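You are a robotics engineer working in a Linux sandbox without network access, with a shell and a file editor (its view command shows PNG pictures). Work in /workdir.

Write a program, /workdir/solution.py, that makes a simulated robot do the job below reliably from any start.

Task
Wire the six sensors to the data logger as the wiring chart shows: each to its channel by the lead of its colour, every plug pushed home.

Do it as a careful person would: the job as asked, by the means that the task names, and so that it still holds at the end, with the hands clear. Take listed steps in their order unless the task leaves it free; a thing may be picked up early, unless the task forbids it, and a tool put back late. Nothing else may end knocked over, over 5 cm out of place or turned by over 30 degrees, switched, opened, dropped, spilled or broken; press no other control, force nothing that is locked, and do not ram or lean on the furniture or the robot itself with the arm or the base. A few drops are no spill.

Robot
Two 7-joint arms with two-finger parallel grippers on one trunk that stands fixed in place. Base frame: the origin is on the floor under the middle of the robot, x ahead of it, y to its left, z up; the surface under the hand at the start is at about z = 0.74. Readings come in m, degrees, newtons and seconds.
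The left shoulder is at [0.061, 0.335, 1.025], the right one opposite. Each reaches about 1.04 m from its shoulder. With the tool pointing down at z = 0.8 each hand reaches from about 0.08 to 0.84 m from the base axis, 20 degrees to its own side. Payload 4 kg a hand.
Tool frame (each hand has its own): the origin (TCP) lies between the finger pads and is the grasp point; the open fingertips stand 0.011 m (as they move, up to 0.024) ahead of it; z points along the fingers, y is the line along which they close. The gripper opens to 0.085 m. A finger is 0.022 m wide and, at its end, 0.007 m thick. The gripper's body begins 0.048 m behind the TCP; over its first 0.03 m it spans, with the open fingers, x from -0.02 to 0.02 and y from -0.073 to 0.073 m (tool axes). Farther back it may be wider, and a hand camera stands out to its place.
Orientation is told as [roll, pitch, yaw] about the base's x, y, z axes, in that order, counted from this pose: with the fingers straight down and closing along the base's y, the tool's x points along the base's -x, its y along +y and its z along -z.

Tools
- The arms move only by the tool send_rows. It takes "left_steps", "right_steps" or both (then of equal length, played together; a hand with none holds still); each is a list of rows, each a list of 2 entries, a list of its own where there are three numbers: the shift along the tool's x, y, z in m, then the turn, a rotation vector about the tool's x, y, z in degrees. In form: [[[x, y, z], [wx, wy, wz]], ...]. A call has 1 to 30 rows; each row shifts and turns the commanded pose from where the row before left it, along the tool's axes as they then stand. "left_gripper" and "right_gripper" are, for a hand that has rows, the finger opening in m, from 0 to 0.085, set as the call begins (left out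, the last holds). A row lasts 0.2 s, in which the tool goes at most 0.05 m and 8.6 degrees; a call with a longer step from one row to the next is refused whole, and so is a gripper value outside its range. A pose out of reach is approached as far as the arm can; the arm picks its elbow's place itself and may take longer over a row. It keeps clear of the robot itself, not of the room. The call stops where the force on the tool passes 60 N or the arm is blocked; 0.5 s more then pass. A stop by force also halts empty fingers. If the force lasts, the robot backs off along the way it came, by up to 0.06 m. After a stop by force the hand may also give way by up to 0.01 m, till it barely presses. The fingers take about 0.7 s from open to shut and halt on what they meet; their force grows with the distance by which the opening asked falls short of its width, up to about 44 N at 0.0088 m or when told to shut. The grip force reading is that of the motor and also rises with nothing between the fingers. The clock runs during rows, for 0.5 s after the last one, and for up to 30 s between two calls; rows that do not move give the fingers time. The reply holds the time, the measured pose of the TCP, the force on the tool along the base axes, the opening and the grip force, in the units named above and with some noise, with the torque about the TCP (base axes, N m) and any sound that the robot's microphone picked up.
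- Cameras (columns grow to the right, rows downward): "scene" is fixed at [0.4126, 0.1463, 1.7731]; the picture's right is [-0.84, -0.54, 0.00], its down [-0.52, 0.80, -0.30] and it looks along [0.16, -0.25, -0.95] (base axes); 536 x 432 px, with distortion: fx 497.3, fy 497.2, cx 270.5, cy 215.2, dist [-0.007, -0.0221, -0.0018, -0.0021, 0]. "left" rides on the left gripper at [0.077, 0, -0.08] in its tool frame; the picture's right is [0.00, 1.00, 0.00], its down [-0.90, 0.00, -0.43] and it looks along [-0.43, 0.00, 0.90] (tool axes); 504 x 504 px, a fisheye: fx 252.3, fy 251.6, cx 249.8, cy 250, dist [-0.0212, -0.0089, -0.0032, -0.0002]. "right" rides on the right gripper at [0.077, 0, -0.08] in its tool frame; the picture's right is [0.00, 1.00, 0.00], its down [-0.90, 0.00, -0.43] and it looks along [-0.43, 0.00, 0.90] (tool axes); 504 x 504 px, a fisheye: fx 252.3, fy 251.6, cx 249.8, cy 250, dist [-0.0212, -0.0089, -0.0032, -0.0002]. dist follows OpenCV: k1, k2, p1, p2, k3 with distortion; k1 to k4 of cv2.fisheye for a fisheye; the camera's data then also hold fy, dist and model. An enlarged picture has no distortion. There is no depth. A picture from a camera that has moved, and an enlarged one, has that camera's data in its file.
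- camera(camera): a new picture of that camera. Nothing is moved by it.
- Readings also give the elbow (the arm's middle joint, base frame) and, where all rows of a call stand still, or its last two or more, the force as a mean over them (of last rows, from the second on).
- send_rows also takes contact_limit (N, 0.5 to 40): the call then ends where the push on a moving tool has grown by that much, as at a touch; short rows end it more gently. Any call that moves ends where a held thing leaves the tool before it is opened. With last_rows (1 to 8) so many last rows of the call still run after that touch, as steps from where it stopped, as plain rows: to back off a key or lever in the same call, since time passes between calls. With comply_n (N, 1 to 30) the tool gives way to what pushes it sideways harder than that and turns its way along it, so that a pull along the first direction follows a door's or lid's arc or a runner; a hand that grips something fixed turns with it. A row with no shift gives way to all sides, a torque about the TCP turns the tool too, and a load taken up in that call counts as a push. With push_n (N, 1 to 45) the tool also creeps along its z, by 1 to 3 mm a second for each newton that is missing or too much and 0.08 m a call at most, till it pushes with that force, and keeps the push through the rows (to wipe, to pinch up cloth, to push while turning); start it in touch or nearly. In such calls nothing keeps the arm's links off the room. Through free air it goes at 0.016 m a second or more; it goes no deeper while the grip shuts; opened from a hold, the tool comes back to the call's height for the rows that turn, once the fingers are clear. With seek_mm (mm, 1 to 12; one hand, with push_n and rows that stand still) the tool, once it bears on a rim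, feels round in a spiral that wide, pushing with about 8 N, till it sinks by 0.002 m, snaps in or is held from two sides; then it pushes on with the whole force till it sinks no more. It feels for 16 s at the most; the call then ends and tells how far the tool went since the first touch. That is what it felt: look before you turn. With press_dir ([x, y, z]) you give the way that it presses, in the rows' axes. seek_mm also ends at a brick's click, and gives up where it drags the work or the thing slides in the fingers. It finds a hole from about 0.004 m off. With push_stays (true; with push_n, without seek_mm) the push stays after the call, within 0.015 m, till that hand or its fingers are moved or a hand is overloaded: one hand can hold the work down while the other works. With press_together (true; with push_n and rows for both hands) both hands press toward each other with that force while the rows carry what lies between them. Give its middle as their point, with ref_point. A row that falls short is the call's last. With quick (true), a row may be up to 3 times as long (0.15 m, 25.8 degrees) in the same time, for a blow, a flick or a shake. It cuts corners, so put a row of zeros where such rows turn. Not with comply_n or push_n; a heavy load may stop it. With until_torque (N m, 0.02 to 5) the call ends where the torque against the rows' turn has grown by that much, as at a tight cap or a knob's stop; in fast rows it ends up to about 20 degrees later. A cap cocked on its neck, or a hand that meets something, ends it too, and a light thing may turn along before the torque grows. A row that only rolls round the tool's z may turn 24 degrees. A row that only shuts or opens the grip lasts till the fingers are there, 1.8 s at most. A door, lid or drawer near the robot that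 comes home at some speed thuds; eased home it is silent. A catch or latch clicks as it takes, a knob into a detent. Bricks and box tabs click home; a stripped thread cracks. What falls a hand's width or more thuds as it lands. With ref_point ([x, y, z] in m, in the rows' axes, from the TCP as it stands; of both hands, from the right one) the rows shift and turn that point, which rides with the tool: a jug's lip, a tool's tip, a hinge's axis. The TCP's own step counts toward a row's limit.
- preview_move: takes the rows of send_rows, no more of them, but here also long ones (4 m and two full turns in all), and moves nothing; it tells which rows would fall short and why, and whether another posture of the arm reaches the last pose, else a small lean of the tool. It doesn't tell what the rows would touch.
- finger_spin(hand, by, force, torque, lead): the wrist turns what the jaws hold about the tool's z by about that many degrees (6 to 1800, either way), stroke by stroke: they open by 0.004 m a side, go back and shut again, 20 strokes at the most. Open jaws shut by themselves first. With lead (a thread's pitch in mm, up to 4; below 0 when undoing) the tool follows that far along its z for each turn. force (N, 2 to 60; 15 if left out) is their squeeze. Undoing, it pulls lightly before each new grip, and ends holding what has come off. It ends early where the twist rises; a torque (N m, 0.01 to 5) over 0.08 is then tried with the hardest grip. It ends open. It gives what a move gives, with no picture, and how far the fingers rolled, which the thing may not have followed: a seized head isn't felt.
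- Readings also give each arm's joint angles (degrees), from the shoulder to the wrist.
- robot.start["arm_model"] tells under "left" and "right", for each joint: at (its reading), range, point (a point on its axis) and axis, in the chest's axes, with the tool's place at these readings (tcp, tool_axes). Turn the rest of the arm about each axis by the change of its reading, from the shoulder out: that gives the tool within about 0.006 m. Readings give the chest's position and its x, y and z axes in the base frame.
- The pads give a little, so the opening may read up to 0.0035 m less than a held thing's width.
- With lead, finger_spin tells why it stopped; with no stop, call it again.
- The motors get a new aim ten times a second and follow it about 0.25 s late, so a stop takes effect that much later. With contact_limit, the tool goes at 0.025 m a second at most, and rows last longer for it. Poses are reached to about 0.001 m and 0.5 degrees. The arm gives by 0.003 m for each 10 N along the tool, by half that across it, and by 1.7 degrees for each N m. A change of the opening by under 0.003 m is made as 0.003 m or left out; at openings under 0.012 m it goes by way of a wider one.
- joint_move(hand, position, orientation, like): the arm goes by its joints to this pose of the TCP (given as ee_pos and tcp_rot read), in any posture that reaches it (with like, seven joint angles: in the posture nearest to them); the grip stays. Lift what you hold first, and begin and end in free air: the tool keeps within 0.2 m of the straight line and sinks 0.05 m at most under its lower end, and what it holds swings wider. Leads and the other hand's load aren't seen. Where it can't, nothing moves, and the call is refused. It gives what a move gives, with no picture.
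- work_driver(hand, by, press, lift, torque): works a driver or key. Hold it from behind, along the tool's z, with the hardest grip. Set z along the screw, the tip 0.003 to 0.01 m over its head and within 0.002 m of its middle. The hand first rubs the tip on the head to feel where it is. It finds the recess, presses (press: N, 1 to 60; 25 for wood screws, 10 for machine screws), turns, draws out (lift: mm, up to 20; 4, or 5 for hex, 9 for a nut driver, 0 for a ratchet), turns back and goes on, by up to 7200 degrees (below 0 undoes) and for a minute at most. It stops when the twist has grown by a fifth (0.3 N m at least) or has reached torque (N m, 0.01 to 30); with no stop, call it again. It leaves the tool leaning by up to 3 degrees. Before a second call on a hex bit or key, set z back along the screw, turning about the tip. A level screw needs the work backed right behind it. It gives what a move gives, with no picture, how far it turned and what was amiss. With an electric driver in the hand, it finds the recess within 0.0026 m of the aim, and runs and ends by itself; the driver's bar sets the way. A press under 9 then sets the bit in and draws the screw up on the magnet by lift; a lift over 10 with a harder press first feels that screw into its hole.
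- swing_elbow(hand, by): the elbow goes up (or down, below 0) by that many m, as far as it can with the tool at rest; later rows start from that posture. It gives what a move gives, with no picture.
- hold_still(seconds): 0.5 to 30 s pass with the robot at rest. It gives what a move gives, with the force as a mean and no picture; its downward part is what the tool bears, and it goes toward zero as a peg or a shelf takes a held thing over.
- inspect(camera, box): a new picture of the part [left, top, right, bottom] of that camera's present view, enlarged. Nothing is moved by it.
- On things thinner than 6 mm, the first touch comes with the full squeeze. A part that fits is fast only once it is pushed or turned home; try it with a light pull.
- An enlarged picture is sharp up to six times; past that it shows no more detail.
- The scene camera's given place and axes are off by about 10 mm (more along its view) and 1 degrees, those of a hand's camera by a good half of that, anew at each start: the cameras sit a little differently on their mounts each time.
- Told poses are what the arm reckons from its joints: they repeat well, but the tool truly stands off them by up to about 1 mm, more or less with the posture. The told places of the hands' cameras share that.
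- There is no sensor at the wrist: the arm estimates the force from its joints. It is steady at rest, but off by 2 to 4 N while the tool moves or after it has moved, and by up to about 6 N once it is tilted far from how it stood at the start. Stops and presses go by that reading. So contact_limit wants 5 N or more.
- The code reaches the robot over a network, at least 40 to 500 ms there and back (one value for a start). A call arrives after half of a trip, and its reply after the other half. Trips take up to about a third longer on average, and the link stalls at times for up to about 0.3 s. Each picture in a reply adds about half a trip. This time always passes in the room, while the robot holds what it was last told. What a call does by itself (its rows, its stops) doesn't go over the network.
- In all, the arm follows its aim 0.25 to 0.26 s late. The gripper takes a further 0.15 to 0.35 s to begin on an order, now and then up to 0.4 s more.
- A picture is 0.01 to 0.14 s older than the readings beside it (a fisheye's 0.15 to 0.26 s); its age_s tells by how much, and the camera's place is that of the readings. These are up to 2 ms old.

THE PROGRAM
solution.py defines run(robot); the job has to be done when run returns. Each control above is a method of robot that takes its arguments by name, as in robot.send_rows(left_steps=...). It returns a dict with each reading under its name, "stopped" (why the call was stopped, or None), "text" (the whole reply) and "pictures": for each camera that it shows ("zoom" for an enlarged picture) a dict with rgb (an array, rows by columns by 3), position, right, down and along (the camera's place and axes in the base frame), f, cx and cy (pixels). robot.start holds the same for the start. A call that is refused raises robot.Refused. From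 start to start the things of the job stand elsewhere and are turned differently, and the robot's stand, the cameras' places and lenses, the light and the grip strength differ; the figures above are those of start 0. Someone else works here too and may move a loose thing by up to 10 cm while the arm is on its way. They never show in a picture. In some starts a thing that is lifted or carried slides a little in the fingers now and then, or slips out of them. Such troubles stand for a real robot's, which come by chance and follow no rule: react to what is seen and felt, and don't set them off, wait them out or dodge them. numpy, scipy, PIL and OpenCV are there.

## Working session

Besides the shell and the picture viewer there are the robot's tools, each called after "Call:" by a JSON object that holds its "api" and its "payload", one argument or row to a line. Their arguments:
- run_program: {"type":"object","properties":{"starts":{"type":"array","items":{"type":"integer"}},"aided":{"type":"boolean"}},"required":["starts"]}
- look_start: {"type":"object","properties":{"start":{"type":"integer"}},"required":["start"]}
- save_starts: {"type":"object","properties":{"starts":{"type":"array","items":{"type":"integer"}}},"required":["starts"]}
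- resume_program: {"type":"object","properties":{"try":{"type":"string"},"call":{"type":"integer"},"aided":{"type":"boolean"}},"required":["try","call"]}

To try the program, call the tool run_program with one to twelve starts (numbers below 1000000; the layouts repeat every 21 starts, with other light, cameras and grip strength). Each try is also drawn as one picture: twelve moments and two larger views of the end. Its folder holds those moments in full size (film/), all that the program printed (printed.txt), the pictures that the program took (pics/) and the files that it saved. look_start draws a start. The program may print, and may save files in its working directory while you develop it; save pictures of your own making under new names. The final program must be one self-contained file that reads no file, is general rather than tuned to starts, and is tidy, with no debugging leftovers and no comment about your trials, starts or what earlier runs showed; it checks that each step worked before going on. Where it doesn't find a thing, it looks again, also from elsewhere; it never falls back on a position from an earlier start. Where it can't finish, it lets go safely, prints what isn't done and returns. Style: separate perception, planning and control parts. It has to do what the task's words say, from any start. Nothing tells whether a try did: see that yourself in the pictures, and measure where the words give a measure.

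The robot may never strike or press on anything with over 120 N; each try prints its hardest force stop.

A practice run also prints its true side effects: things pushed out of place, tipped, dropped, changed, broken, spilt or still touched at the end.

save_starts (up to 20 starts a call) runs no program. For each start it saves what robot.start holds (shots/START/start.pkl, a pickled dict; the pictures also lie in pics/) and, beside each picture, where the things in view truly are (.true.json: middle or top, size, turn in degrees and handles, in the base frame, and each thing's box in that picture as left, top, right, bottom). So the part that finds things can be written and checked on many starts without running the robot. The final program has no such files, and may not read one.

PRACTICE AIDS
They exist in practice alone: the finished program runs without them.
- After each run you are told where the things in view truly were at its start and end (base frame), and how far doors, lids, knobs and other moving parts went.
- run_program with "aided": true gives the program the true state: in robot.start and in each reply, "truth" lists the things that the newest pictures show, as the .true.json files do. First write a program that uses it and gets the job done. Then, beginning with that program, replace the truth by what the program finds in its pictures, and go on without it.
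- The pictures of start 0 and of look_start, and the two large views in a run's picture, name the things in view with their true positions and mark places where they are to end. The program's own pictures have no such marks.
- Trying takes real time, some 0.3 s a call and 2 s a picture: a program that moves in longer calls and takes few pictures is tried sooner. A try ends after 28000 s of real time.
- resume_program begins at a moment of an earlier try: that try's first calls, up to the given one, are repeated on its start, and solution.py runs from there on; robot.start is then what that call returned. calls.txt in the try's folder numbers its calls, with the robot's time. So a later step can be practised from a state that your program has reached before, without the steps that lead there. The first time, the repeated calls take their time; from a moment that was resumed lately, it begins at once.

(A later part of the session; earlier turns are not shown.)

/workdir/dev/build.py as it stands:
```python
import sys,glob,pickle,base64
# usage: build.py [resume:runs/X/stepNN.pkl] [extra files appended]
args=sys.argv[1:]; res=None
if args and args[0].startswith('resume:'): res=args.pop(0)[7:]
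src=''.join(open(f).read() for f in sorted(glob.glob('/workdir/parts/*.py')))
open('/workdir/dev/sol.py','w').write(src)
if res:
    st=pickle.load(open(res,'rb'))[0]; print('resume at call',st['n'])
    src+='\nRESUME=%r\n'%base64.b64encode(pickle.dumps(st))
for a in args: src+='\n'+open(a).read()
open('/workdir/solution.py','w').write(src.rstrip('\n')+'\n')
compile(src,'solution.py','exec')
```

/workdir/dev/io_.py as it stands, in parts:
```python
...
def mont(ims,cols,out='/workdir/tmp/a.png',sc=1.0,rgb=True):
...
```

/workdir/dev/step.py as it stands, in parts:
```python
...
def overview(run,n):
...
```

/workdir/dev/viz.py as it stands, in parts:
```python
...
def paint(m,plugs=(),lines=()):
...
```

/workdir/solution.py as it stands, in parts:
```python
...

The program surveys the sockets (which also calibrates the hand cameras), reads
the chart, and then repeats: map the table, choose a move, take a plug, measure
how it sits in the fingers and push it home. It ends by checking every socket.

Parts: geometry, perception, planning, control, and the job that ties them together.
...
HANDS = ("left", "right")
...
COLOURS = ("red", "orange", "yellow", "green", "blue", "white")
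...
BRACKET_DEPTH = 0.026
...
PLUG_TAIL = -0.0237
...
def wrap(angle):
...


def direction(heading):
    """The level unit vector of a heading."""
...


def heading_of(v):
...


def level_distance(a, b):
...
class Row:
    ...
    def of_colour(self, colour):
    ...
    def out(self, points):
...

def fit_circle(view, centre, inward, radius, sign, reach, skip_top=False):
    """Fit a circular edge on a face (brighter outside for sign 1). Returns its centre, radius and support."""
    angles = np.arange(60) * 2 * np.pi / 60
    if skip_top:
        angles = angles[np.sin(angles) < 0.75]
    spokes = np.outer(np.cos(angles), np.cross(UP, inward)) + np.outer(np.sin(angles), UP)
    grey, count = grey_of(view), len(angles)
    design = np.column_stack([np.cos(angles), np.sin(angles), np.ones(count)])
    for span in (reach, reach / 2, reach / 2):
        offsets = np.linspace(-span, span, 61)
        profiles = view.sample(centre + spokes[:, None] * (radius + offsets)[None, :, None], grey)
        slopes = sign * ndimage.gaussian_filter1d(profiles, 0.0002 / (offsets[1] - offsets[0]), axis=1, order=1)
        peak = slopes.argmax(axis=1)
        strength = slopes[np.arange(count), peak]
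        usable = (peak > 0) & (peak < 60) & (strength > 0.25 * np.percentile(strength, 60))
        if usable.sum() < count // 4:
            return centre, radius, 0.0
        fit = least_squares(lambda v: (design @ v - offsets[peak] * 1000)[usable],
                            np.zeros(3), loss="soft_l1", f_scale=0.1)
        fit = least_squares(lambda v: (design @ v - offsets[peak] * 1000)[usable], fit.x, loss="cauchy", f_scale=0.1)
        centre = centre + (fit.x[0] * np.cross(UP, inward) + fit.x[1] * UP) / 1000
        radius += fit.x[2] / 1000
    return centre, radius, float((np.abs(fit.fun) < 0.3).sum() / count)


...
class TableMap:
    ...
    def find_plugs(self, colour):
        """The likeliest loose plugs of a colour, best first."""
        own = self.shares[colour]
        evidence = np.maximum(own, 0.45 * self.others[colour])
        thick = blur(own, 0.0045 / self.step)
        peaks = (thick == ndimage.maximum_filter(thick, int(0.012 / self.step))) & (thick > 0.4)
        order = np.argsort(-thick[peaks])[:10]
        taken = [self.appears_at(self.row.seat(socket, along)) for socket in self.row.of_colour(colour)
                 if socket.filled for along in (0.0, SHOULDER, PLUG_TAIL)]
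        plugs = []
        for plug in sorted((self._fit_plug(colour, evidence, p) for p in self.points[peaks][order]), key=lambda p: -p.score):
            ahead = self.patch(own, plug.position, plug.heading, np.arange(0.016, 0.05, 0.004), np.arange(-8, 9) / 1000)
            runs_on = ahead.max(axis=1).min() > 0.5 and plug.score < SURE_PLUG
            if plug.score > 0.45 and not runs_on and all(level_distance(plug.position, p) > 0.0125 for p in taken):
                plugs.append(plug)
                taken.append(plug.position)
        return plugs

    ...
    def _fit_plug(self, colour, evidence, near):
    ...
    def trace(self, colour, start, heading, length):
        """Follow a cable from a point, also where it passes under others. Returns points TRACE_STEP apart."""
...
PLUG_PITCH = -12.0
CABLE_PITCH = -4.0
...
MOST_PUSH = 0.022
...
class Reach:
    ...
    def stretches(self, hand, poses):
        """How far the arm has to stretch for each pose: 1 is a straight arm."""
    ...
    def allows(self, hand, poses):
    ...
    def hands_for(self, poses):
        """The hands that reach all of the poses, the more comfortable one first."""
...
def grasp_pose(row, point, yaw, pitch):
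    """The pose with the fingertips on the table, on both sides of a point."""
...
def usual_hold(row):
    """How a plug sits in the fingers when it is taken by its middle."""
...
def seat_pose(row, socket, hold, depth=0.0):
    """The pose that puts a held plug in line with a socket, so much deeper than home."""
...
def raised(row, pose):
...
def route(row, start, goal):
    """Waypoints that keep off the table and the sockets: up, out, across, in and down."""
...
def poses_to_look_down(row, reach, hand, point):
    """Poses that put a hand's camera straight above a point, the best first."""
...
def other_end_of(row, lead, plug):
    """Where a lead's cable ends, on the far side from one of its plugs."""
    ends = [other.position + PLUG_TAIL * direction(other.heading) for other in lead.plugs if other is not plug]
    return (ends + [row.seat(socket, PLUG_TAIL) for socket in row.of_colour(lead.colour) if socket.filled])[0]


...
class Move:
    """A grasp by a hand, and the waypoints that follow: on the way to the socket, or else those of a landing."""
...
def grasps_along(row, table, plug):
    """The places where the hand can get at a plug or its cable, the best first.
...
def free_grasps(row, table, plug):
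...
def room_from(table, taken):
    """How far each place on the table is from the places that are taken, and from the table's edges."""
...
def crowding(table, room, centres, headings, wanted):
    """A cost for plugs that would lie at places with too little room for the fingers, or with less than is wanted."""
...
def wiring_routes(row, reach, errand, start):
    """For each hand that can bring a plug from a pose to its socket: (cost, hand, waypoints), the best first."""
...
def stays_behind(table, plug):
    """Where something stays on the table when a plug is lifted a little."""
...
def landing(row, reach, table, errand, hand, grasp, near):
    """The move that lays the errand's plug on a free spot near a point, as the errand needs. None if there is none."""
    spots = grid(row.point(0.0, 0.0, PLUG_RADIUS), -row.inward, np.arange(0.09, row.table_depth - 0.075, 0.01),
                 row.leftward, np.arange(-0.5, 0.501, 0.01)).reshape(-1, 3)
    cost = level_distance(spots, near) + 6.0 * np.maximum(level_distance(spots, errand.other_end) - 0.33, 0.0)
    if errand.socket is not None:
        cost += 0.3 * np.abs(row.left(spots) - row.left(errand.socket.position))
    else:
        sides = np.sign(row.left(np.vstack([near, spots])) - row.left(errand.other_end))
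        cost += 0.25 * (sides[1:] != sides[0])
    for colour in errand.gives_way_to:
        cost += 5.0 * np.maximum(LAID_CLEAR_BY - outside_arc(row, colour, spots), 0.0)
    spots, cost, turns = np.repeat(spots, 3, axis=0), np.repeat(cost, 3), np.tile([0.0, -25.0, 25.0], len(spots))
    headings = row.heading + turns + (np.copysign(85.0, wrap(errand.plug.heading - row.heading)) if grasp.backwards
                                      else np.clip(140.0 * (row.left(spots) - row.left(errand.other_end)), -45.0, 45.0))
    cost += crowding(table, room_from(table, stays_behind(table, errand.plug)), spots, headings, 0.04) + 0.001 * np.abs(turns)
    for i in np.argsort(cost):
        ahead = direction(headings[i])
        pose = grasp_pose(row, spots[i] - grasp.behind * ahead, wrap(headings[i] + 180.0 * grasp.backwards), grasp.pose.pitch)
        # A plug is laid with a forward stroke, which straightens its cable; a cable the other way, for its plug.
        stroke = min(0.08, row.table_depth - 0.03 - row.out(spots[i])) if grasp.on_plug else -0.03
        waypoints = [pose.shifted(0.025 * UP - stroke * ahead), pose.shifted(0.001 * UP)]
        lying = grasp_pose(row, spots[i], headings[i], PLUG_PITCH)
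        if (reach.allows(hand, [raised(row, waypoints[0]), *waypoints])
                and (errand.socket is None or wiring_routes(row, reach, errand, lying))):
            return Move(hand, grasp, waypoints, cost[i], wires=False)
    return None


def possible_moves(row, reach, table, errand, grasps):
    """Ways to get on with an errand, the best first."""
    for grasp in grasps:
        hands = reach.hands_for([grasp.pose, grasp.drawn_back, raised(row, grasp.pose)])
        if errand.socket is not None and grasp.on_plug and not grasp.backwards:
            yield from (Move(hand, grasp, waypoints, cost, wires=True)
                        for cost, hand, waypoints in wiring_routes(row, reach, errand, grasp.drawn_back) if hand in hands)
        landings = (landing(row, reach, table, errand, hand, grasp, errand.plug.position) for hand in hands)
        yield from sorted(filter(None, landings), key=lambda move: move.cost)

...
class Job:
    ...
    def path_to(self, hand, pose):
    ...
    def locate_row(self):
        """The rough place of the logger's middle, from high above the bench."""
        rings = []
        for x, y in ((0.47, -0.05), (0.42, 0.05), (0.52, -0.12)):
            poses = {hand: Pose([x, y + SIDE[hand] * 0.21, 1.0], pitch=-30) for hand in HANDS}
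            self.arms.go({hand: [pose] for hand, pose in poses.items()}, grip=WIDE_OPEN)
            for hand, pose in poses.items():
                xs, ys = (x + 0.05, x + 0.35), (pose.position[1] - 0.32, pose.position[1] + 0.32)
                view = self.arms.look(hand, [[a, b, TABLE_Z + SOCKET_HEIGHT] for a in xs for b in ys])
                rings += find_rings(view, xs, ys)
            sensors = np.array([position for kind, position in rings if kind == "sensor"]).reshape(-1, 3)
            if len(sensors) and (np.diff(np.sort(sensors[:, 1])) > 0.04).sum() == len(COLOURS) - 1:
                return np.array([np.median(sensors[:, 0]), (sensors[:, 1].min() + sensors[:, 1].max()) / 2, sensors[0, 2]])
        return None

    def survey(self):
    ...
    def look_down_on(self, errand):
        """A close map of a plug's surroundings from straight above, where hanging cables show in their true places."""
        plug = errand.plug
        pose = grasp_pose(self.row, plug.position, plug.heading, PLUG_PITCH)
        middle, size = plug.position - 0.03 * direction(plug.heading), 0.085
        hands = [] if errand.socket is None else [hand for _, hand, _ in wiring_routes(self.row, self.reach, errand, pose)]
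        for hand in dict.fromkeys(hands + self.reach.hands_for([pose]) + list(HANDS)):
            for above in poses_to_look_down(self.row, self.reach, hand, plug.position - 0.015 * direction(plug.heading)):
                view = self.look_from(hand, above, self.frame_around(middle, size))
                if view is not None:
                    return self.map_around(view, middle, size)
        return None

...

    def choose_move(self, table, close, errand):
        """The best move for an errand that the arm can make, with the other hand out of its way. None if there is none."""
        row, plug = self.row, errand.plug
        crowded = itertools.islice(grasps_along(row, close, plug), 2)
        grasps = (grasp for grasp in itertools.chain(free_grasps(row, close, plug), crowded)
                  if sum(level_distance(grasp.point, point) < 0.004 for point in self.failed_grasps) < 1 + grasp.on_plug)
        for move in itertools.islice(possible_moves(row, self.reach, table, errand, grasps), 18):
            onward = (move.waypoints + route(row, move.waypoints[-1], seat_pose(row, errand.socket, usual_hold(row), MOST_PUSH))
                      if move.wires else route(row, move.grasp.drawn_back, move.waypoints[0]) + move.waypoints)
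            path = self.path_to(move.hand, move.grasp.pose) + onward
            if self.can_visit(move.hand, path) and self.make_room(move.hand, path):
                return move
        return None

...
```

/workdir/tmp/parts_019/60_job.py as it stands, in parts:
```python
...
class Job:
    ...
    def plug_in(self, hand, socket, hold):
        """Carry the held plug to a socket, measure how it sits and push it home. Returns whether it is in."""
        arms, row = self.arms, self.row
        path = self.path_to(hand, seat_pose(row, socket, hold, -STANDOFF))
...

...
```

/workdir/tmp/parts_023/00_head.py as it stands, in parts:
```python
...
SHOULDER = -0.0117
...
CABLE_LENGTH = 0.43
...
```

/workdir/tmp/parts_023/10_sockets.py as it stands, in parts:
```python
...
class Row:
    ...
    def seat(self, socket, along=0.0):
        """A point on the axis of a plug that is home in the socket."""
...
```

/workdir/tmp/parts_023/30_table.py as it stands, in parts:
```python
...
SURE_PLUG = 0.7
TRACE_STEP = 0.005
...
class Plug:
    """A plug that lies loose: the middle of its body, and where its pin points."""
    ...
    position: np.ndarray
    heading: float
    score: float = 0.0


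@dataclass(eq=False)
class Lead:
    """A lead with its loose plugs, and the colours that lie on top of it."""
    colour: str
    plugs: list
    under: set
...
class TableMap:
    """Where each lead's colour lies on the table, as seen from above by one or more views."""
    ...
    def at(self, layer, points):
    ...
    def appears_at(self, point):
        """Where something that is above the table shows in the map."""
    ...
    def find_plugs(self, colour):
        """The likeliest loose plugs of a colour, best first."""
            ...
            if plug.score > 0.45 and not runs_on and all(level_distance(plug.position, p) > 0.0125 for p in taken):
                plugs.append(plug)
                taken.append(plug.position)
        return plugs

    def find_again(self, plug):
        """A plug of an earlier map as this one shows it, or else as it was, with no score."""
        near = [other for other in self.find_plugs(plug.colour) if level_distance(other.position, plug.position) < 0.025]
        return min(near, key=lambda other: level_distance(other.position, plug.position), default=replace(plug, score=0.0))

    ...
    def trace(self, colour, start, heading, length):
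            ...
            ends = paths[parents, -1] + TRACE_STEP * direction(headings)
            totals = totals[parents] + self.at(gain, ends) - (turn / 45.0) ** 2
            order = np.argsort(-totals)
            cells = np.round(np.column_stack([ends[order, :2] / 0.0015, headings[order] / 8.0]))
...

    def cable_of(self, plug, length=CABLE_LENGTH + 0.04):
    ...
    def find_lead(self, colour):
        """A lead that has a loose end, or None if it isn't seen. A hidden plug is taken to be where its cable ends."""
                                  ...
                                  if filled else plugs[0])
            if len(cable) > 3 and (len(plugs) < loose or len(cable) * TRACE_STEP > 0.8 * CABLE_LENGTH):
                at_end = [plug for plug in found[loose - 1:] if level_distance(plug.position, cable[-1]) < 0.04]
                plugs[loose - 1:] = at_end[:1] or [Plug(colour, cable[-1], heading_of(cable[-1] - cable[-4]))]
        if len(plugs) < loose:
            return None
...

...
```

```bash
cd /workdir && python - <<'E'
import re
def sub(f,a,b):
    s=open(f).read(); assert s.count(a)==1,(f,a,s.count(a)); open(f,'w').write(s.replace(a,b))
f='parts/30_table.py'
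sub(f,'''            totals = totals[parents] + self.at(gain, ends) - (turn / 45.0) ** 2
''','''            retraced = (level_distance(paths[parents, :-4], ends[:, None]) < 0.0035).any(axis=1)
            totals = totals[parents] + np.where(retraced, -0.2, self.at(gain, ends)) - (turn / 45.0) ** 2
''')
sub(f,'''    heading: float
    score: float = 0.0

''','''    heading: float
    score: float = 0.0

    def could_be(self, other, within):
        """Whether this is another plug seen anew. A doubtful fit that points the other way doesn't count."""
        return (level_distance(self.position, other.position) < within
                and (self.score > SURE_PLUG or abs(wrap(self.heading - other.heading)) < 90.0))

''')
sub(f,'''        near = [other for other in self.find_plugs(plug.colour) if level_distance(other.position, plug.position) < 0.025]
''','''        near = [other for other in self.find_plugs(plug.colour) if other.could_be(plug, within=0.025)]
''')
sub(f,'''                at_end = [plug for plug in found[loose - 1:] if level_distance(plug.position, cable[-1]) < 0.04]
                plugs[loose - 1:] = at_end[:1] or [Plug(colour, cable[-1], heading_of(cable[-1] - cable[-4]))]
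''','''                end = Plug(colour, cable[-1], heading_of(cable[-1] - cable[-4]))
                plugs[loose - 1:] = [next((plug for plug in found[loose - 1:] if plug.could_be(end, within=0.04)), end)]
''')
E
python dev/build.py dev/wrap.py && cd dev && cat > t12.py <<'E'
from step import *
import glob,time,importlib.util,traceback
spec=importlib.util.spec_from_file_location('old','/workdir/runs/023_start23/solution.py'); old=importlib.util.module_from_spec(spec); sys.modules['old']=old; spec.loader.exec_module(old)
def d(l): return None if l is None else ([(*np.round(p.position[:2]*1000).astype(int).tolist(),round(p.heading),round(p.score,2)) for p in l.plugs],sorted(l.under))
n=0;t0=time.time()
for run in sys.argv[1:]:
    for f in sorted(glob.glob(f'/workdir/runs/{run}/step*.pkl'))[:-1]:
        k=int(f[-6:-4]); m,row,reach,views,st=overview(run,k)
        o=old.TableMap.__new__(old.TableMap); o.__dict__=m.__dict__
        for c in COLOURS:
            if all(s.filled for s in row.of_colour(c)): continue
            a,b=d(o.find_lead(c)),d(m.find_lead(c)); n+=1
            if a!=b or b is None or min(p[3] for p in b[0])<.7: print(run,k,c,a,'->' if a!=b else 'same',b if a!=b else '')
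print(n,time.time()-t0)
E
(python t12.py 023_start23 023_start28 023_start30 023_start32 > ../tmp/o1.txt 2>&1 &  python t12.py 022_start27 022_start21 022_start36 023_start26 > ../tmp/o2.txt 2>&1; wait); cat ../tmp/o1.txt ../tmp/o2.txt | cut -c1-220
```

```text
023_start23 14 yellow ([(651, 48, -4, 0.0)], ['blue']) -> ([(524, 173, -142, 0.51)], [])
023_start23 15 yellow ([(648, 65, 15, 0.0)], ['blue']) -> ([(525, 174, -140, 0.53)], [])
023_start23 16 yellow ([(649, 53, -4, 0.0)], ['blue']) -> ([(525, 173, -141, 0.52)], [])
023_start28 9 green ([(355, 90, -7, 0.78), (399, 131, -18, 0.62)], []) same 
023_start28 16 red ([(391, -85, -26, 0.65), (346, -64, 153, 0.54)], []) same 
023_start28 17 red ([(354, -141, -18, 0.73), (280, -148, -154, 0.0)], []) same 
023_start30 4 red ([(559, -127, -7, 0.91), (445, 29, 31, 0.54)], ['white']) same 
023_start30 5 red ([(559, -127, -8, 0.89), (379, -147, -155, 0.0)], ['yellow']) same 
023_start30 6 red ([(559, -126, -7, 0.9), (445, 30, 31, 0.55)], ['white']) same 
023_start30 6 white ([(509, 48, 7, 0.76), (504, 63, 17, 0.67)], []) same 
023_start30 7 red ([(559, -127, -7, 0.91), (445, 30, 31, 0.55)], ['white']) same 
023_start30 8 red ([(558, -126, -8, 0.89), (445, 30, 31, 0.6)], ['white']) same 
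023_start30 9 red ([(558, -127, -5, 0.89), (446, 30, 31, 0.52)], ['white']) same 
023_start30 9 white ([(510, 48, 7, 0.75), (505, 64, 17, 0.69)], []) same 
023_start30 10 red ([(558, -127, -6, 0.91), (445, 29, 31, 0.55)], ['white']) same 
023_start30 11 red ([(558, -127, -6, 0.9), (444, 29, 31, 0.6)], ['white']) same 
023_start30 12 red ([(558, -127, -5, 0.9), (445, 30, 31, 0.56)], ['white']) same 
023_start30 12 white ([(508, 48, 8, 0.74), (504, 63, 17, 0.67)], []) same 
023_start30 13 red ([(527, -160, -22, 0.91), (445, 29, 31, 0.56)], ['white']) same 
023_start30 14 red ([(527, -159, -23, 0.79), (378, -129, 177, 0.0)], ['orange']) same 
023_start30 15 red ([(526, -161, -22, 0.9), (445, 29, 31, 0.56)], ['white']) same 
023_start30 16 red ([(527, -161, -22, 0.91), (443, 27, -151, 0.45)], []) same 
023_start30 16 white ([(504, 63, 16, 0.74), (513, 47, 9, 0.52)], []) same 
023_start32 16 red ([(431, 221, 64, 0.85), (427, 44, -44, 0.59)], ['green']) same 
281 119.9372181892395
022_start21 10 green ([(541, 277, -10, 0.87), (533, 212, -10, 0.65)], ['red']) same 
022_start36 6 green ([(479, 187, 21, 0.79), (475, 131, -32, 0.64)], []) same 
023_start26 5 green ([(410, 248, -8, 0.72), (416, 179, -11, 0.68)], []) same 
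271 111.6103162765503
```

```bash
cd /workdir && python - <<'E'
def sub(f,a,b):
    s=open(f).read(); assert s.count(a)==1,(f,a,s.count(a)); open(f,'w').write(s.replace(a,b))
f='parts/30_table.py'
sub(f,'''            if len(cable) > 3 and (len(plugs) < loose or len(cable) * TRACE_STEP > 0.8 * CABLE_LENGTH):
''','''            if len(cable) > 3 and (len(plugs) < loose or len(cable) * TRACE_STEP > 0.8 * CABLE_LENGTH
                                   or level_distance(plugs[-1].position, cable[-1]) < 0.025):
''')
E
python dev/build.py dev/wrap.py && cd dev && cat > t13.py <<'E'
from step import *
ims=[]
for a in sys.argv[1:]:
    run,n,c=a.split(':'); m,row,reach,views,st=overview(run,int(n))
    filled=[s for s in row.of_colour(c) if s.filled]; lead=m.find_lead(c); print(a,lead)
    cable=m.cable_of(Plug(c,m.appears_at(row.seat(filled[0],SHOULDER)),row.heading) if filled else lead.plugs[0]); print(len(cable)*.005)
    ims.append(paint(m,lead.plugs,[cable])[:,200:800])
mont(ims,2)
E
python t13.py 023_start23:14:yellow 023_start23:15:yellow 023_start28:16:red 023_start30:16:red
```

```text
023_start23:14:yellow Lead(colour='yellow', plugs=[Plug(colour='yellow', position=array([0.5242, 0.1727, 0.7469]), heading=-142.25, score=0.5077587897229342)], under=set())
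0.325
023_start23:15:yellow Lead(colour='yellow', plugs=[Plug(colour='yellow', position=array([0.5252, 0.1738, 0.7469]), heading=-140.36, score=0.5322635283316061)], under=set())
0.32
023_start28:16:red Lead(colour='red', plugs=[Plug(colour='red', position=array([ 0.3906, -0.085 ,  0.7467]), heading=-25.5, score=0.6482980141345698), Plug(colour='red', position=array([ 0.3462, -0.0637,  0.7467]), heading=153.0, score=0.5388587413115535)], under=set())
0.1
023_start30:16:red Lead(colour='red', plugs=[Plug(colour='red', position=array([ 0.5266, -0.1611,  0.7469]), heading=-22.25, score=0.9111398457197319), Plug(colour='red', position=array([0.4426, 0.027 , 0.7469]), heading=-151.22000000000003, score=0.4502449545153886)], under=set())
0.135
```

View /workdir/tmp/a.png

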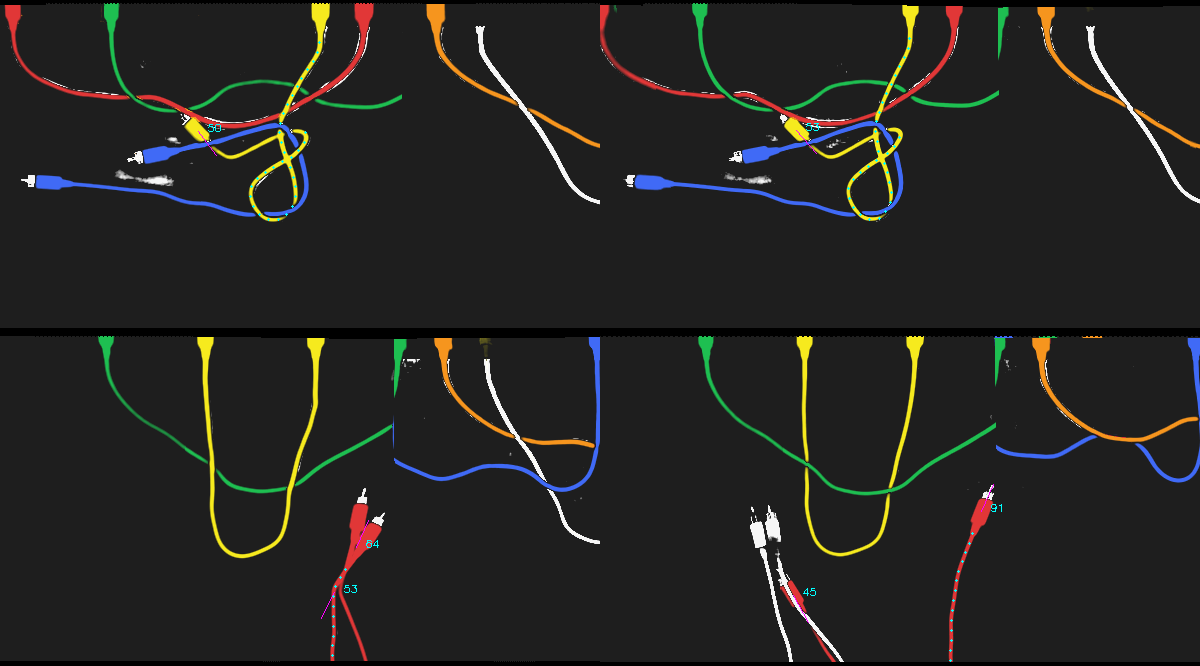

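```bash
cd /workdir && cp tmp/parts_023/30_table.py parts/30_table.py && python - <<'E'
def sub(f,a,b):
    s=open(f).read(); assert s.count(a)==1,(f,a,s.count(a)); open(f,'w').write(s.replace(a,b))
f='parts/30_table.py'
sub(f,'''            totals = totals[parents] + self.at(gain, ends) - (turn / 45.0) ** 2
''','''            retraced = (level_distance(paths[parents, :-4], ends[:, None]) < 0.0035).any(axis=1)
            totals = totals[parents] + np.where(retraced, -0.2, self.at(gain, ends)) - (turn / 45.0) ** 2
''')
sub(f,'''                plugs.append(plug)
                taken.append(plug.position)
        return plugs
''','''                plugs.append(plug if plug.score > SURE_PLUG else self._away_from_cable(plug))
                taken.append(plug.position)
        return plugs

    def _away_from_cable(self, plug):
        """A doubtful plug, turned round if its cable is seen to leave by the front."""
        turned = replace(plug, heading=wrap(plug.heading + 180.0), score=min(plug.score, 0.5))
        return turned if len(self.cable_of(turned, 0.05)) > len(self.cable_of(plug, 0.05)) + 3 else plug
''')
E
python dev/build.py dev/wrap.py && cd dev && (python t12.py 023_start23 023_start28 023_start30 023_start32 > ../tmp/o1.txt 2>&1 &  python t12.py 020_start15 019_start0 019_start15 > ../tmp/o2.txt 2>&1; wait); cat ../tmp/o1.txt ../tmp/o2.txt | grep -v same | cut -c1-220 | head -40
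```

```text
023_start23 14 yellow ([(651, 48, -4, 0.0)], ['blue']) -> ([(524, 173, 38, 0.5)], [])
023_start23 15 yellow ([(648, 65, 15, 0.0)], ['blue']) -> ([(525, 174, 40, 0.5)], [])
023_start23 16 yellow ([(649, 53, -4, 0.0)], ['blue']) -> ([(525, 173, 39, 0.5)], [])
023_start30 16 red ([(527, -161, -22, 0.91), (443, 27, -151, 0.45)], []) -> ([(527, -161, -22, 0.91), (443, 27, 29, 0.45)], ['white'])
281 126.50018906593323
020_start15 16 green ([(555, -66, 40, 0.83), (561, -60, 40, 0.0)], []) -> ([(555, -66, 40, 0.83), (562, -62, 32, 0.0)], [])
020_start15 17 green ([(555, -67, 41, 0.82), (562, -56, 45, 0.0)], []) -> ([(555, -67, 41, 0.82), (564, -63, 29, 0.0)], ['white'])
020_start15 18 green ([(556, -65, 42, 0.83), (550, -67, 50, 0.0)], ['blue']) -> ([(556, -65, 42, 0.83), (529, -102, -118, 0.7)], ['blue', 'white'])
300 181.71297001838684
```

```bash
cd /workdir && python dev/build.py && python - <<'E'
import ast,re
s=open('solution.py').read(); t=ast.parse(s)
names=set()
for n in ast.walk(t):
    if isinstance(n,(ast.FunctionDef,ast.ClassDef)): names.add(n.name)
    if isinstance(n,ast.alias): names.add(n.asname or n.name)
for n in t.body:
    if isinstance(n,ast.Assign): names|={x.id for x in n.targets if isinstance(x,ast.Name)}
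print('unused',[n for n in names if len(re.findall(r'\b'+re.escape(n)+r'\b',s))<2])
for i,l in enumerate(s.split('\n')):
    if len(l)>120: print(i+1,len(l),l)
print(len(s.split('\n')))
E
```

```text
unused ['__post_init__', 'run']
411 121     points = grid(socket.position, UP, np.arange(0.034, 0.019, -0.0004), row.leftward, np.arange(0.026, -0.026, -0.0004))
570 121     shares["white"] = np.clip((relative[..., 0] - 1.02) / 0.25, 0.0, 1.0) * np.clip(1.0 - tint / 0.08, 0.0, 1.0) * warmth
571 126     return {colour: (np.clip(2.5 * share - 0.75, 0.0, 1.0) * on_table).astype(np.float32) for colour, share in shares.items()}
640 125         for plug in sorted((self._fit_plug(colour, evidence, p) for p in self.points[peaks][order]), key=lambda p: -p.score):
655 121         near = [other for other in self.find_plugs(plug.colour) if level_distance(other.position, plug.position) < 0.025]
656 123         return min(near, key=lambda other: level_distance(other.position, plug.position), default=replace(plug, score=0.0))
698 121         return self.trace(plug.colour, plug.position + PLUG_TAIL * direction(plug.heading), plug.heading + 180.0, length)
760 124         return np.column_stack(np.broadcast_arrays(along, radius * np.cos(facing + angle), radius * np.sin(facing + angle)))
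828 123     trials = np.array(list(itertools.product(np.arange(-0.009, 0.003, 0.0002), np.arange(-0.002, 0.0021, 0.00025), [0.0])))
863 129         self.upper_arm, self.forearm, self.tool = np.linalg.norm([elbow - shoulder, wrist - elbow, model["tcp"] - wrist], axis=1)
878 127         return sorted((hand for hand in HANDS if self.allows(hand, poses)), key=lambda hand: self.stretches(hand, poses).max())
884 131         at_wrist = np.arccos(np.clip((span ** 2 + self.forearm ** 2 - self.upper_arm ** 2) / (2 * span * self.forearm), -1.0, 1.0))
934 127     first, last = (in_lane(row, pose) if row.out(pose.position) < TRAVEL_LANE else raised(row, pose) for pose in (start, goal))
939 121     """The pose, at a height, from which a held lead hangs down to a point. The hand tilts no more than the arm needs."""
961 124         corners = np.array([[front, -half_width, z], [front, half_width, z], [back, half_width, z], [back, -half_width, z]])
978 123             blocks += [(middle, 0.012, BRACKET_DEPTH, 0.006), (middle, 0.03, -0.014, 0.15), (middle, 0.012, -0.021, 0.185)]
982 123     return not any(((np.abs(left - middle) < half_width + margin) & (out < front + margin) & (height < top + margin)).any()
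1025 126     arcs = [a + (b - a) * t * t * (3 - 2 * t) - row.inward * depth * 4 * t * (1 - t) for depth in np.arange(0.04, 0.24, 0.01)]
1068 128     blocked = {plug: not any(grasp.on_plug for grasp in free_grasps(row, table, plug)) for lead in leads for plug in lead.plugs}
1138 133         places += [(plug.position - behind * direction(plug.heading), plug.heading, behind, PLUG_PITCH) for behind in (0.002, 0.008)]
1142 127             places.append((cable[i], heading_of(cable[max(0, i - 2)] - cable[i + 2]), i * TRACE_STEP - PLUG_TAIL, CABLE_PITCH))
1204 122     lifted = np.vstack([plug.position + np.outer([0.01, 0.0, -0.01], direction(plug.heading)), table.cable_of(plug, 0.2)])
1224 126     cost += crowding(table, room_from(table, stays_behind(table, errand.plug)), spots, headings, 0.04) + 0.001 * np.abs(turns)
1227 126         pose = grasp_pose(row, spots[i] - grasp.behind * ahead, wrap(headings[i] + 180.0 * grasp.backwards), grasp.pose.pitch)
1244 122                         for cost, hand, waypoints in wiring_routes(row, reach, errand, grasp.drawn_back) if hand in hands)
1373 123         """Take the load off the arm, open the fingers and go straight up. If a cable hangs on, go back and work it off."""
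1485 123                 return np.array([np.median(sensors[:, 0]), (sensors[:, 1].min() + sensors[:, 1].max()) / 2, sensors[0, 2]])
1549 123         hands = [] if errand.socket is None else [hand for _, hand, _ in wiring_routes(self.row, self.reach, errand, pose)]
1551 121             for above in poses_to_look_down(self.row, self.reach, hand, plug.position - 0.015 * direction(plug.heading)):
1579 123         """Carry the held plug by waypoints to a socket, measure how it sits and push it home. Returns whether it is in."""
1615 123         """The best move for an errand that the arm can make, with the other hand out of its way. None if there is none."""
1619 121                   if sum(level_distance(grasp.point, point) < 0.004 for point in self.failed_grasps) < 1 + grasp.on_plug)
1621 128             onward = (move.waypoints + route(row, move.waypoints[-1], seat_pose(row, errand.socket, usual_hold(row), MOST_PUSH))
1678 125         """Look at every socket that should hold a plug, and push in those that stand out. Returns the ones that still do."""
1739
```

```bash
cd /workdir && cp solution.py tmp/before_tidy.py && python - <<'E'
import glob
def sub(a,b):
    hits=[f for f in glob.glob('parts/*.py') if a in open(f).read()]
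    assert len(hits)==1 and open(hits[0]).read().count(a)==1,(a,hits)
    s=open(hits[0]).read(); open(hits[0],'w').write(s.replace(a,b))
sub('''The program surveys the sockets (which also calibrates the hand cameras), reads
the chart, and then repeats: map the table, choose a move, take a plug, measure
how it sits in the fingers and push it home. It ends by checking every socket.
''','''The program surveys the sockets (which also calibrates the hand cameras) and reads
the chart. Then it maps the table anew before each move. A move either lays a plug
out of the way of other leads, or takes it to its socket, measures how it sits in
the fingers and pushes it home. A lead is lifted clear of the others before its
first plug goes in. At the end every socket is checked by eye.
''')
sub('''np.arange(0.034, 0.019, -0.0004), row.leftward, np.arange''','''np.arange(0.034, 0.019, -0.0004),
                  row.leftward, np.arange''')
sub('''    shares["white"] = np.clip((relative[..., 0] - 1.02) / 0.25, 0.0, 1.0) * np.clip(1.0 - tint / 0.08, 0.0, 1.0) * warmth
    return {colour: (np.clip(2.5 * share - 0.75, 0.0, 1.0) * on_table).astype(np.float32) for colour, share in shares.items()}
''','''    brightness = np.clip((relative[..., 0] - 1.02) / 0.25, 0.0, 1.0)
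    shares["white"] = brightness * np.clip(1.0 - tint / 0.08, 0.0, 1.0) * warmth
    return {colour: (np.clip(2.5 * share - 0.75, 0.0, 1.0) * on_table).astype(np.float32)
            for colour, share in shares.items()}
''')
sub('''        plugs = []
        for plug in sorted((self._fit_plug(colour, evidence, p) for p in self.points[peaks][order]), key=lambda p: -p.score):
''','''        fits = [self._fit_plug(colour, evidence, point) for point in self.points[peaks][order]]
        plugs = []
        for plug in sorted(fits, key=lambda fit: -fit.score):
''')
sub('''        near = [other for other in self.find_plugs(plug.colour) if level_distance(other.position, plug.position) < 0.025]
        return min(near, key=lambda other: level_distance(other.position, plug.position), default=replace(plug, score=0.0))
''','''        distances = {other: level_distance(other.position, plug.position) for other in self.find_plugs(plug.colour)}
        near = [other for other, distance in distances.items() if distance < 0.025]
        return min(near, key=distances.get, default=replace(plug, score=0.0))
''')
sub('''        return self.trace(plug.colour, plug.position + PLUG_TAIL * direction(plug.heading), plug.heading + 180.0, length)
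''','''        return self.trace(plug.colour, plug.point(PLUG_TAIL), plug.heading + 180.0, length)
''')
sub('''    heading: float
    score: float = 0.0
''','''    heading: float
    score: float = 0.0

    def point(self, along):
        return self.position + along * direction(self.heading)
''')
sub('''        return np.column_stack(np.broadcast_arrays(along, radius * np.cos(facing + angle), radius * np.sin(facing + angle)))
''','''        angle = facing + angle
        return np.column_stack(np.broadcast_arrays(along, radius * np.cos(angle), radius * np.sin(angle)))
''')
sub('''    trials = np.array(list(itertools.product(np.arange(-0.009, 0.003, 0.0002), np.arange(-0.002, 0.0021, 0.00025), [0.0])))
''','''    depths, sideways = np.arange(-0.009, 0.003, 0.0002), np.arange(-0.002, 0.0021, 0.00025)
    trials = np.array(list(itertools.product(depths, sideways, [0.0])))
''')
sub('''        self.upper_arm, self.forearm, self.tool = np.linalg.norm([elbow - shoulder, wrist - elbow, model["tcp"] - wrist], axis=1)
''','''            links = [elbow - shoulder, wrist - elbow, model["tcp"] - wrist]
            self.upper_arm, self.forearm, self.tool = np.linalg.norm(links, axis=1)
''')
sub('''        return sorted((hand for hand in HANDS if self.allows(hand, poses)), key=lambda hand: self.stretches(hand, poses).max())
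''','''        able = [hand for hand in HANDS if self.allows(hand, poses)]
        return sorted(able, key=lambda hand: self.stretches(hand, poses).max())
''')
sub('''        at_wrist = np.arccos(np.clip((span ** 2 + self.forearm ** 2 - self.upper_arm ** 2) / (2 * span * self.forearm), -1.0, 1.0))
        return 90.0 + np.degrees(np.arcsin(way[2] / span) - at_wrist) + pose.pitch
''','''        cosine = (span ** 2 + self.forearm ** 2 - self.upper_arm ** 2) / (2 * span * self.forearm)
        return 90.0 + np.degrees(np.arcsin(way[2] / span) - np.arccos(np.clip(cosine, -1.0, 1.0))) + pose.pitch
''')
sub('''TRAVEL_LANE else raised(row, pose) for pose in (start, goal))''','''TRAVEL_LANE else raised(row, pose)
                   for pose in (start, goal))''')
sub('''"""The pose, at a height, from which a held lead hangs down to a point. The hand tilts no more than the arm needs."""''',
    '''"""The pose, at a height, from which a held lead hangs down to a point. It tilts no more than the arm needs."""''')
sub('''[front, half_width, z], [back, half_width, z], [back, -half_width, z]])''','''[front, half_width, z],
                            [back, half_width, z], [back, -half_width, z]])''')
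sub('''            blocks += [(middle, 0.012, BRACKET_DEPTH, 0.006), (middle, 0.03, -0.014, 0.15), (middle, 0.012, -0.021, 0.185)]
''','''            blocks += [(middle, 0.012, BRACKET_DEPTH, 0.006),
                       (middle, 0.03, -0.014, 0.15), (middle, 0.012, -0.021, 0.185)]
''')
sub('''    return not any(((np.abs(left - middle) < half_width + margin) & (out < front + margin) & (height < top + margin)).any()
                   for middle, half_width, front, top in blocks)
''','''    return not np.any([(np.abs(left - middle) < half_width + margin) & (out < front + margin) & (height < top + margin)
                       for middle, half_width, front, top in blocks])
''')
sub('''4 * t * (1 - t) for depth in''','''4 * t * (1 - t)
            for depth in''')
sub('''free_grasps(row, table, plug)) for lead in leads for plug in lead.plugs}''','''free_grasps(row, table, plug))
               for lead in leads for plug in lead.plugs}''')
sub('''[(plug.position - behind * direction(plug.heading), plug.heading, behind, PLUG_PITCH)''','''[(plug.point(-behind), plug.heading, behind, PLUG_PITCH)''')
sub('''            places.append((cable[i], heading_of(cable[max(0, i - 2)] - cable[i + 2]), i * TRACE_STEP - PLUG_TAIL, CABLE_PITCH))
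''','''            heading = heading_of(cable[max(0, i - 2)] - cable[i + 2])
            places.append((cable[i], heading, i * TRACE_STEP - PLUG_TAIL, CABLE_PITCH))
''')
sub('''np.vstack([plug.position + np.outer([0.01, 0.0, -0.01], direction(plug.heading)), table.cable_of(plug, 0.2)])''',
    '''np.vstack([plug.point(0.01), plug.position, plug.point(-0.01), table.cable_of(plug, 0.2)])''')
sub('''other.position + PLUG_TAIL * direction(other.heading) for other''','''other.point(PLUG_TAIL) for other''')
sub('''    cost += crowding(table, room_from(table, stays_behind(table, errand.plug)), spots, headings, 0.04) + 0.001 * np.abs(turns)
''','''    room = room_from(table, stays_behind(table, errand.plug))
    cost += crowding(table, room, spots, headings, 0.04) + 0.001 * np.abs(turns)
''')
sub('''        ahead = direction(headings[i])
        pose = grasp_pose(row, spots[i] - grasp.behind * ahead, wrap(headings[i] + 180.0 * grasp.backwards), grasp.pose.pitch)
''','''        ahead, yaw = direction(headings[i]), wrap(headings[i] + 180.0 * grasp.backwards)
        pose = grasp_pose(row, spots[i] - grasp.behind * ahead, yaw, grasp.pose.pitch)
''')
sub('''            yield from (Move(hand, grasp, waypoints, cost, wires=True)
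                        for cost, hand, waypoints in wiring_routes(row, reach, errand, grasp.drawn_back) if hand in hands)
''','''            for cost, hand, waypoints in wiring_routes(row, reach, errand, grasp.drawn_back):
                if hand in hands:
                    yield Move(hand, grasp, waypoints, cost, wires=True)
''')
sub('''"""Take the load off the arm, open the fingers and go straight up. If a cable hangs on, go back and work it off."""''',
    '''"""Unload the arm, open the fingers and go straight up. If a cable hangs on, go back and work it off."""''')
sub('''            sensors = np.array([position for kind, position in rings if kind == "sensor"]).reshape(-1, 3)
            if len(sensors) and (np.diff(np.sort(sensors[:, 1])) > 0.04).sum() == len(COLOURS) - 1:
                return np.array([np.median(sensors[:, 0]), (sensors[:, 1].min() + sensors[:, 1].max()) / 2, sensors[0, 2]])
        return None
''','''            middle = middle_of_sensors(rings)
            if middle is not None:
                return middle
        return None
''')
sub('''def fit_circle(view''','''def middle_of_sensors(rings):
    """The rough middle of the row, or None unless the rings take in all six sensors."""
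    x, y, z = np.array([position for kind, position in rings if kind == "sensor"]).reshape(-1, 3).T
    if (np.diff(np.sort(y)) > 0.04).sum() != len(COLOURS) - 1:
        return None
    return np.array([np.median(x), (y.min() + y.max()) / 2, z[0]])


def fit_circle(view''')
sub('''        middle, size = plug.position - 0.03 * direction(plug.heading), 0.085
        hands = [] if errand.socket is None else [hand for _, hand, _ in wiring_routes(self.row, self.reach, errand, pose)]
        for hand in dict.fromkeys(hands + self.reach.hands_for([pose]) + list(HANDS)):
            for above in poses_to_look_down(self.row, self.reach, hand, plug.position - 0.015 * direction(plug.heading)):
''','''        middle, size = plug.point(-0.03), 0.085
        routes = [] if errand.socket is None else wiring_routes(self.row, self.reach, errand, pose)
        for hand in dict.fromkeys([hand for _, hand, _ in routes] + self.reach.hands_for([pose]) + list(HANDS)):
            for above in poses_to_look_down(self.row, self.reach, hand, plug.point(-0.015)):
''')
sub('''"""Carry the held plug by waypoints to a socket, measure how it sits and push it home. Returns whether it is in."""''',
    '''"""Carry the held plug to a socket, measure how it sits and push it home. Returns whether it is in."""''')
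sub('''    def choose_move(self, table, close, errand):
        """The best move for an errand that the arm can make, with the other hand out of its way. None if there is none."""
        row, plug = self.row, errand.plug
        crowded = itertools.islice(grasps_along(row, close, plug), 2)
        grasps = (grasp for grasp in itertools.chain(free_grasps(row, close, plug), crowded)
                  if sum(level_distance(grasp.point, point) < 0.004 for point in self.failed_grasps) < 1 + grasp.on_plug)
        for move in itertools.islice(possible_moves(row, self.reach, table, errand, grasps), 18):
            onward = (move.waypoints + route(row, move.waypoints[-1], seat_pose(row, errand.socket, usual_hold(row), MOST_PUSH))
                      if move.wires else route(row, move.grasp.drawn_back, move.waypoints[0]) + move.waypoints)
            path = self.path_to(move.hand, move.grasp.pose) + onward
''','''    def is_worth_trying(self, grasp):
        """A place on a plug gets two tries, and one on a cable a single try."""
        failures = sum(level_distance(grasp.point, point) < 0.004 for point in self.failed_grasps)
        return failures < (2 if grasp.on_plug else 1)

    def choose_move(self, table, close, errand):
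        """The best move that an arm can make for an errand, or None. The other hand goes out of its way."""
        row, plug = self.row, errand.plug
        crowded = itertools.islice(grasps_along(row, close, plug), 2)
        grasps = filter(self.is_worth_trying, itertools.chain(free_grasps(row, close, plug), crowded))
        for move in itertools.islice(possible_moves(row, self.reach, table, errand, grasps), 18):
            path = self.path_to(move.hand, move.grasp.pose) + path_after_grasp(row, errand, move)
''')
sub('''def possible_moves(row''','''def path_after_grasp(row, errand, move):
    """All the poses that the hand passes once it has the lead."""
    if move.wires:
        deepest = seat_pose(row, errand.socket, usual_hold(row), MOST_PUSH)
        return move.waypoints + route(row, move.waypoints[-1], deepest)
    return route(row, move.grasp.drawn_back, move.waypoints[0]) + move.waypoints


def possible_moves(row''')
sub('''"""Look at every socket that should hold a plug, and push in those that stand out. Returns the ones that still do."""''',
    '''"""Look at every plug that should be in, and push those that stand out. Returns the sockets where one still does."""'''.replace("Returns the sockets where one still does.","Returns where one still does."))
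E
python dev/build.py && awk 'length>120{print FILENAME": "FNR": "length}' solution.py; cat dev/t9.py | head -30; python dev/build.py dev/wrap.py; cd dev && timeout 500 python t9.py 023_start23:1 023_start23:14 023_start28:16 023_start30:15 2>&1 | cut -c1-200 | tail -20
```

```text
from step import *
import time
for a in sys.argv[1:]:
    run,n=a.split(':'); m,row,reach,views,st=overview(run,int(n))
    L=[l for l in map(m.find_lead,[c for c in COLOURS if not all(s.filled for s in row.of_colour(c))]) if l]
    t=time.time()
    print(a,[(l.colour,sorted(l.under)) for l in L if l.under],[('%.1f'%tr,''.join(l.colour[0] for l in o)) for tr,o,w in sorted(best_orders(row,L),key=lambda x:x[0])][:3])
    e=choose_errand(row,reach,m,L,[]); t1=time.time()
    mv=next(possible_moves(row,reach,m,e,free_grasps(row,m,e.plug)),None)
    print('  ',e.plug.colour,row.out(e.plug.position).round(3),row.left(e.plug.position).round(3),e.socket and (e.socket.kind,round(e.tracks[0][0],2)),e.gives_way_to,mv and (mv.hand,mv.wires,[(row.out(p.position).round(2),row.left(p.position).round(2),round(p.yaw),round(p.pitch)) for p in mv.waypoints[-6:]]),round(t1-t,1),round(time.time()-t1,1))
023_start23:1 [('green', ['white']), ('blue', ['yellow'])] [('5.0', 'owrgyb'), ('6.0', 'ryobwg'), ('6.0', 'yobwgr')]
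   yellow 0.099 -0.216 None ('orange', 'white', 'red', 'green') ('right', False, [(np.float64(0.23), np.float64(-0.34), -30, -12), (np.float64(0.17), np.float64(-0.38), -30, -12)]) 0.9 0.1
023_start23:14 [] [('0.0', 'yb'), ('4.0', 'by')]
   yellow 0.131 0.202 ('sensor', 0.0) () ('left', False, [(np.float64(0.27), np.float64(0.23), 20, -4), (np.float64(0.3), np.float64(0.22), 20, -4)]) 0.1 0.1
023_start28:16 [] [('0.0', 'r')]
   red 0.214 0.044 ('channel', np.float64(0.03)) () ('right', True, [(np.float64(0.16), np.float64(0.1), 38, -28), (np.float64(0.12), np.float64(0.3), 45, -44), (np.float64(0.08), np.float64(0.5), 45,
023_start30:15 [('red', ['white'])] [('0.0', 'wr'), ('1.5', 'rw')]
   white 0.197 0.227 ('channel', np.float64(0.03)) () None 0.1 0.0
```

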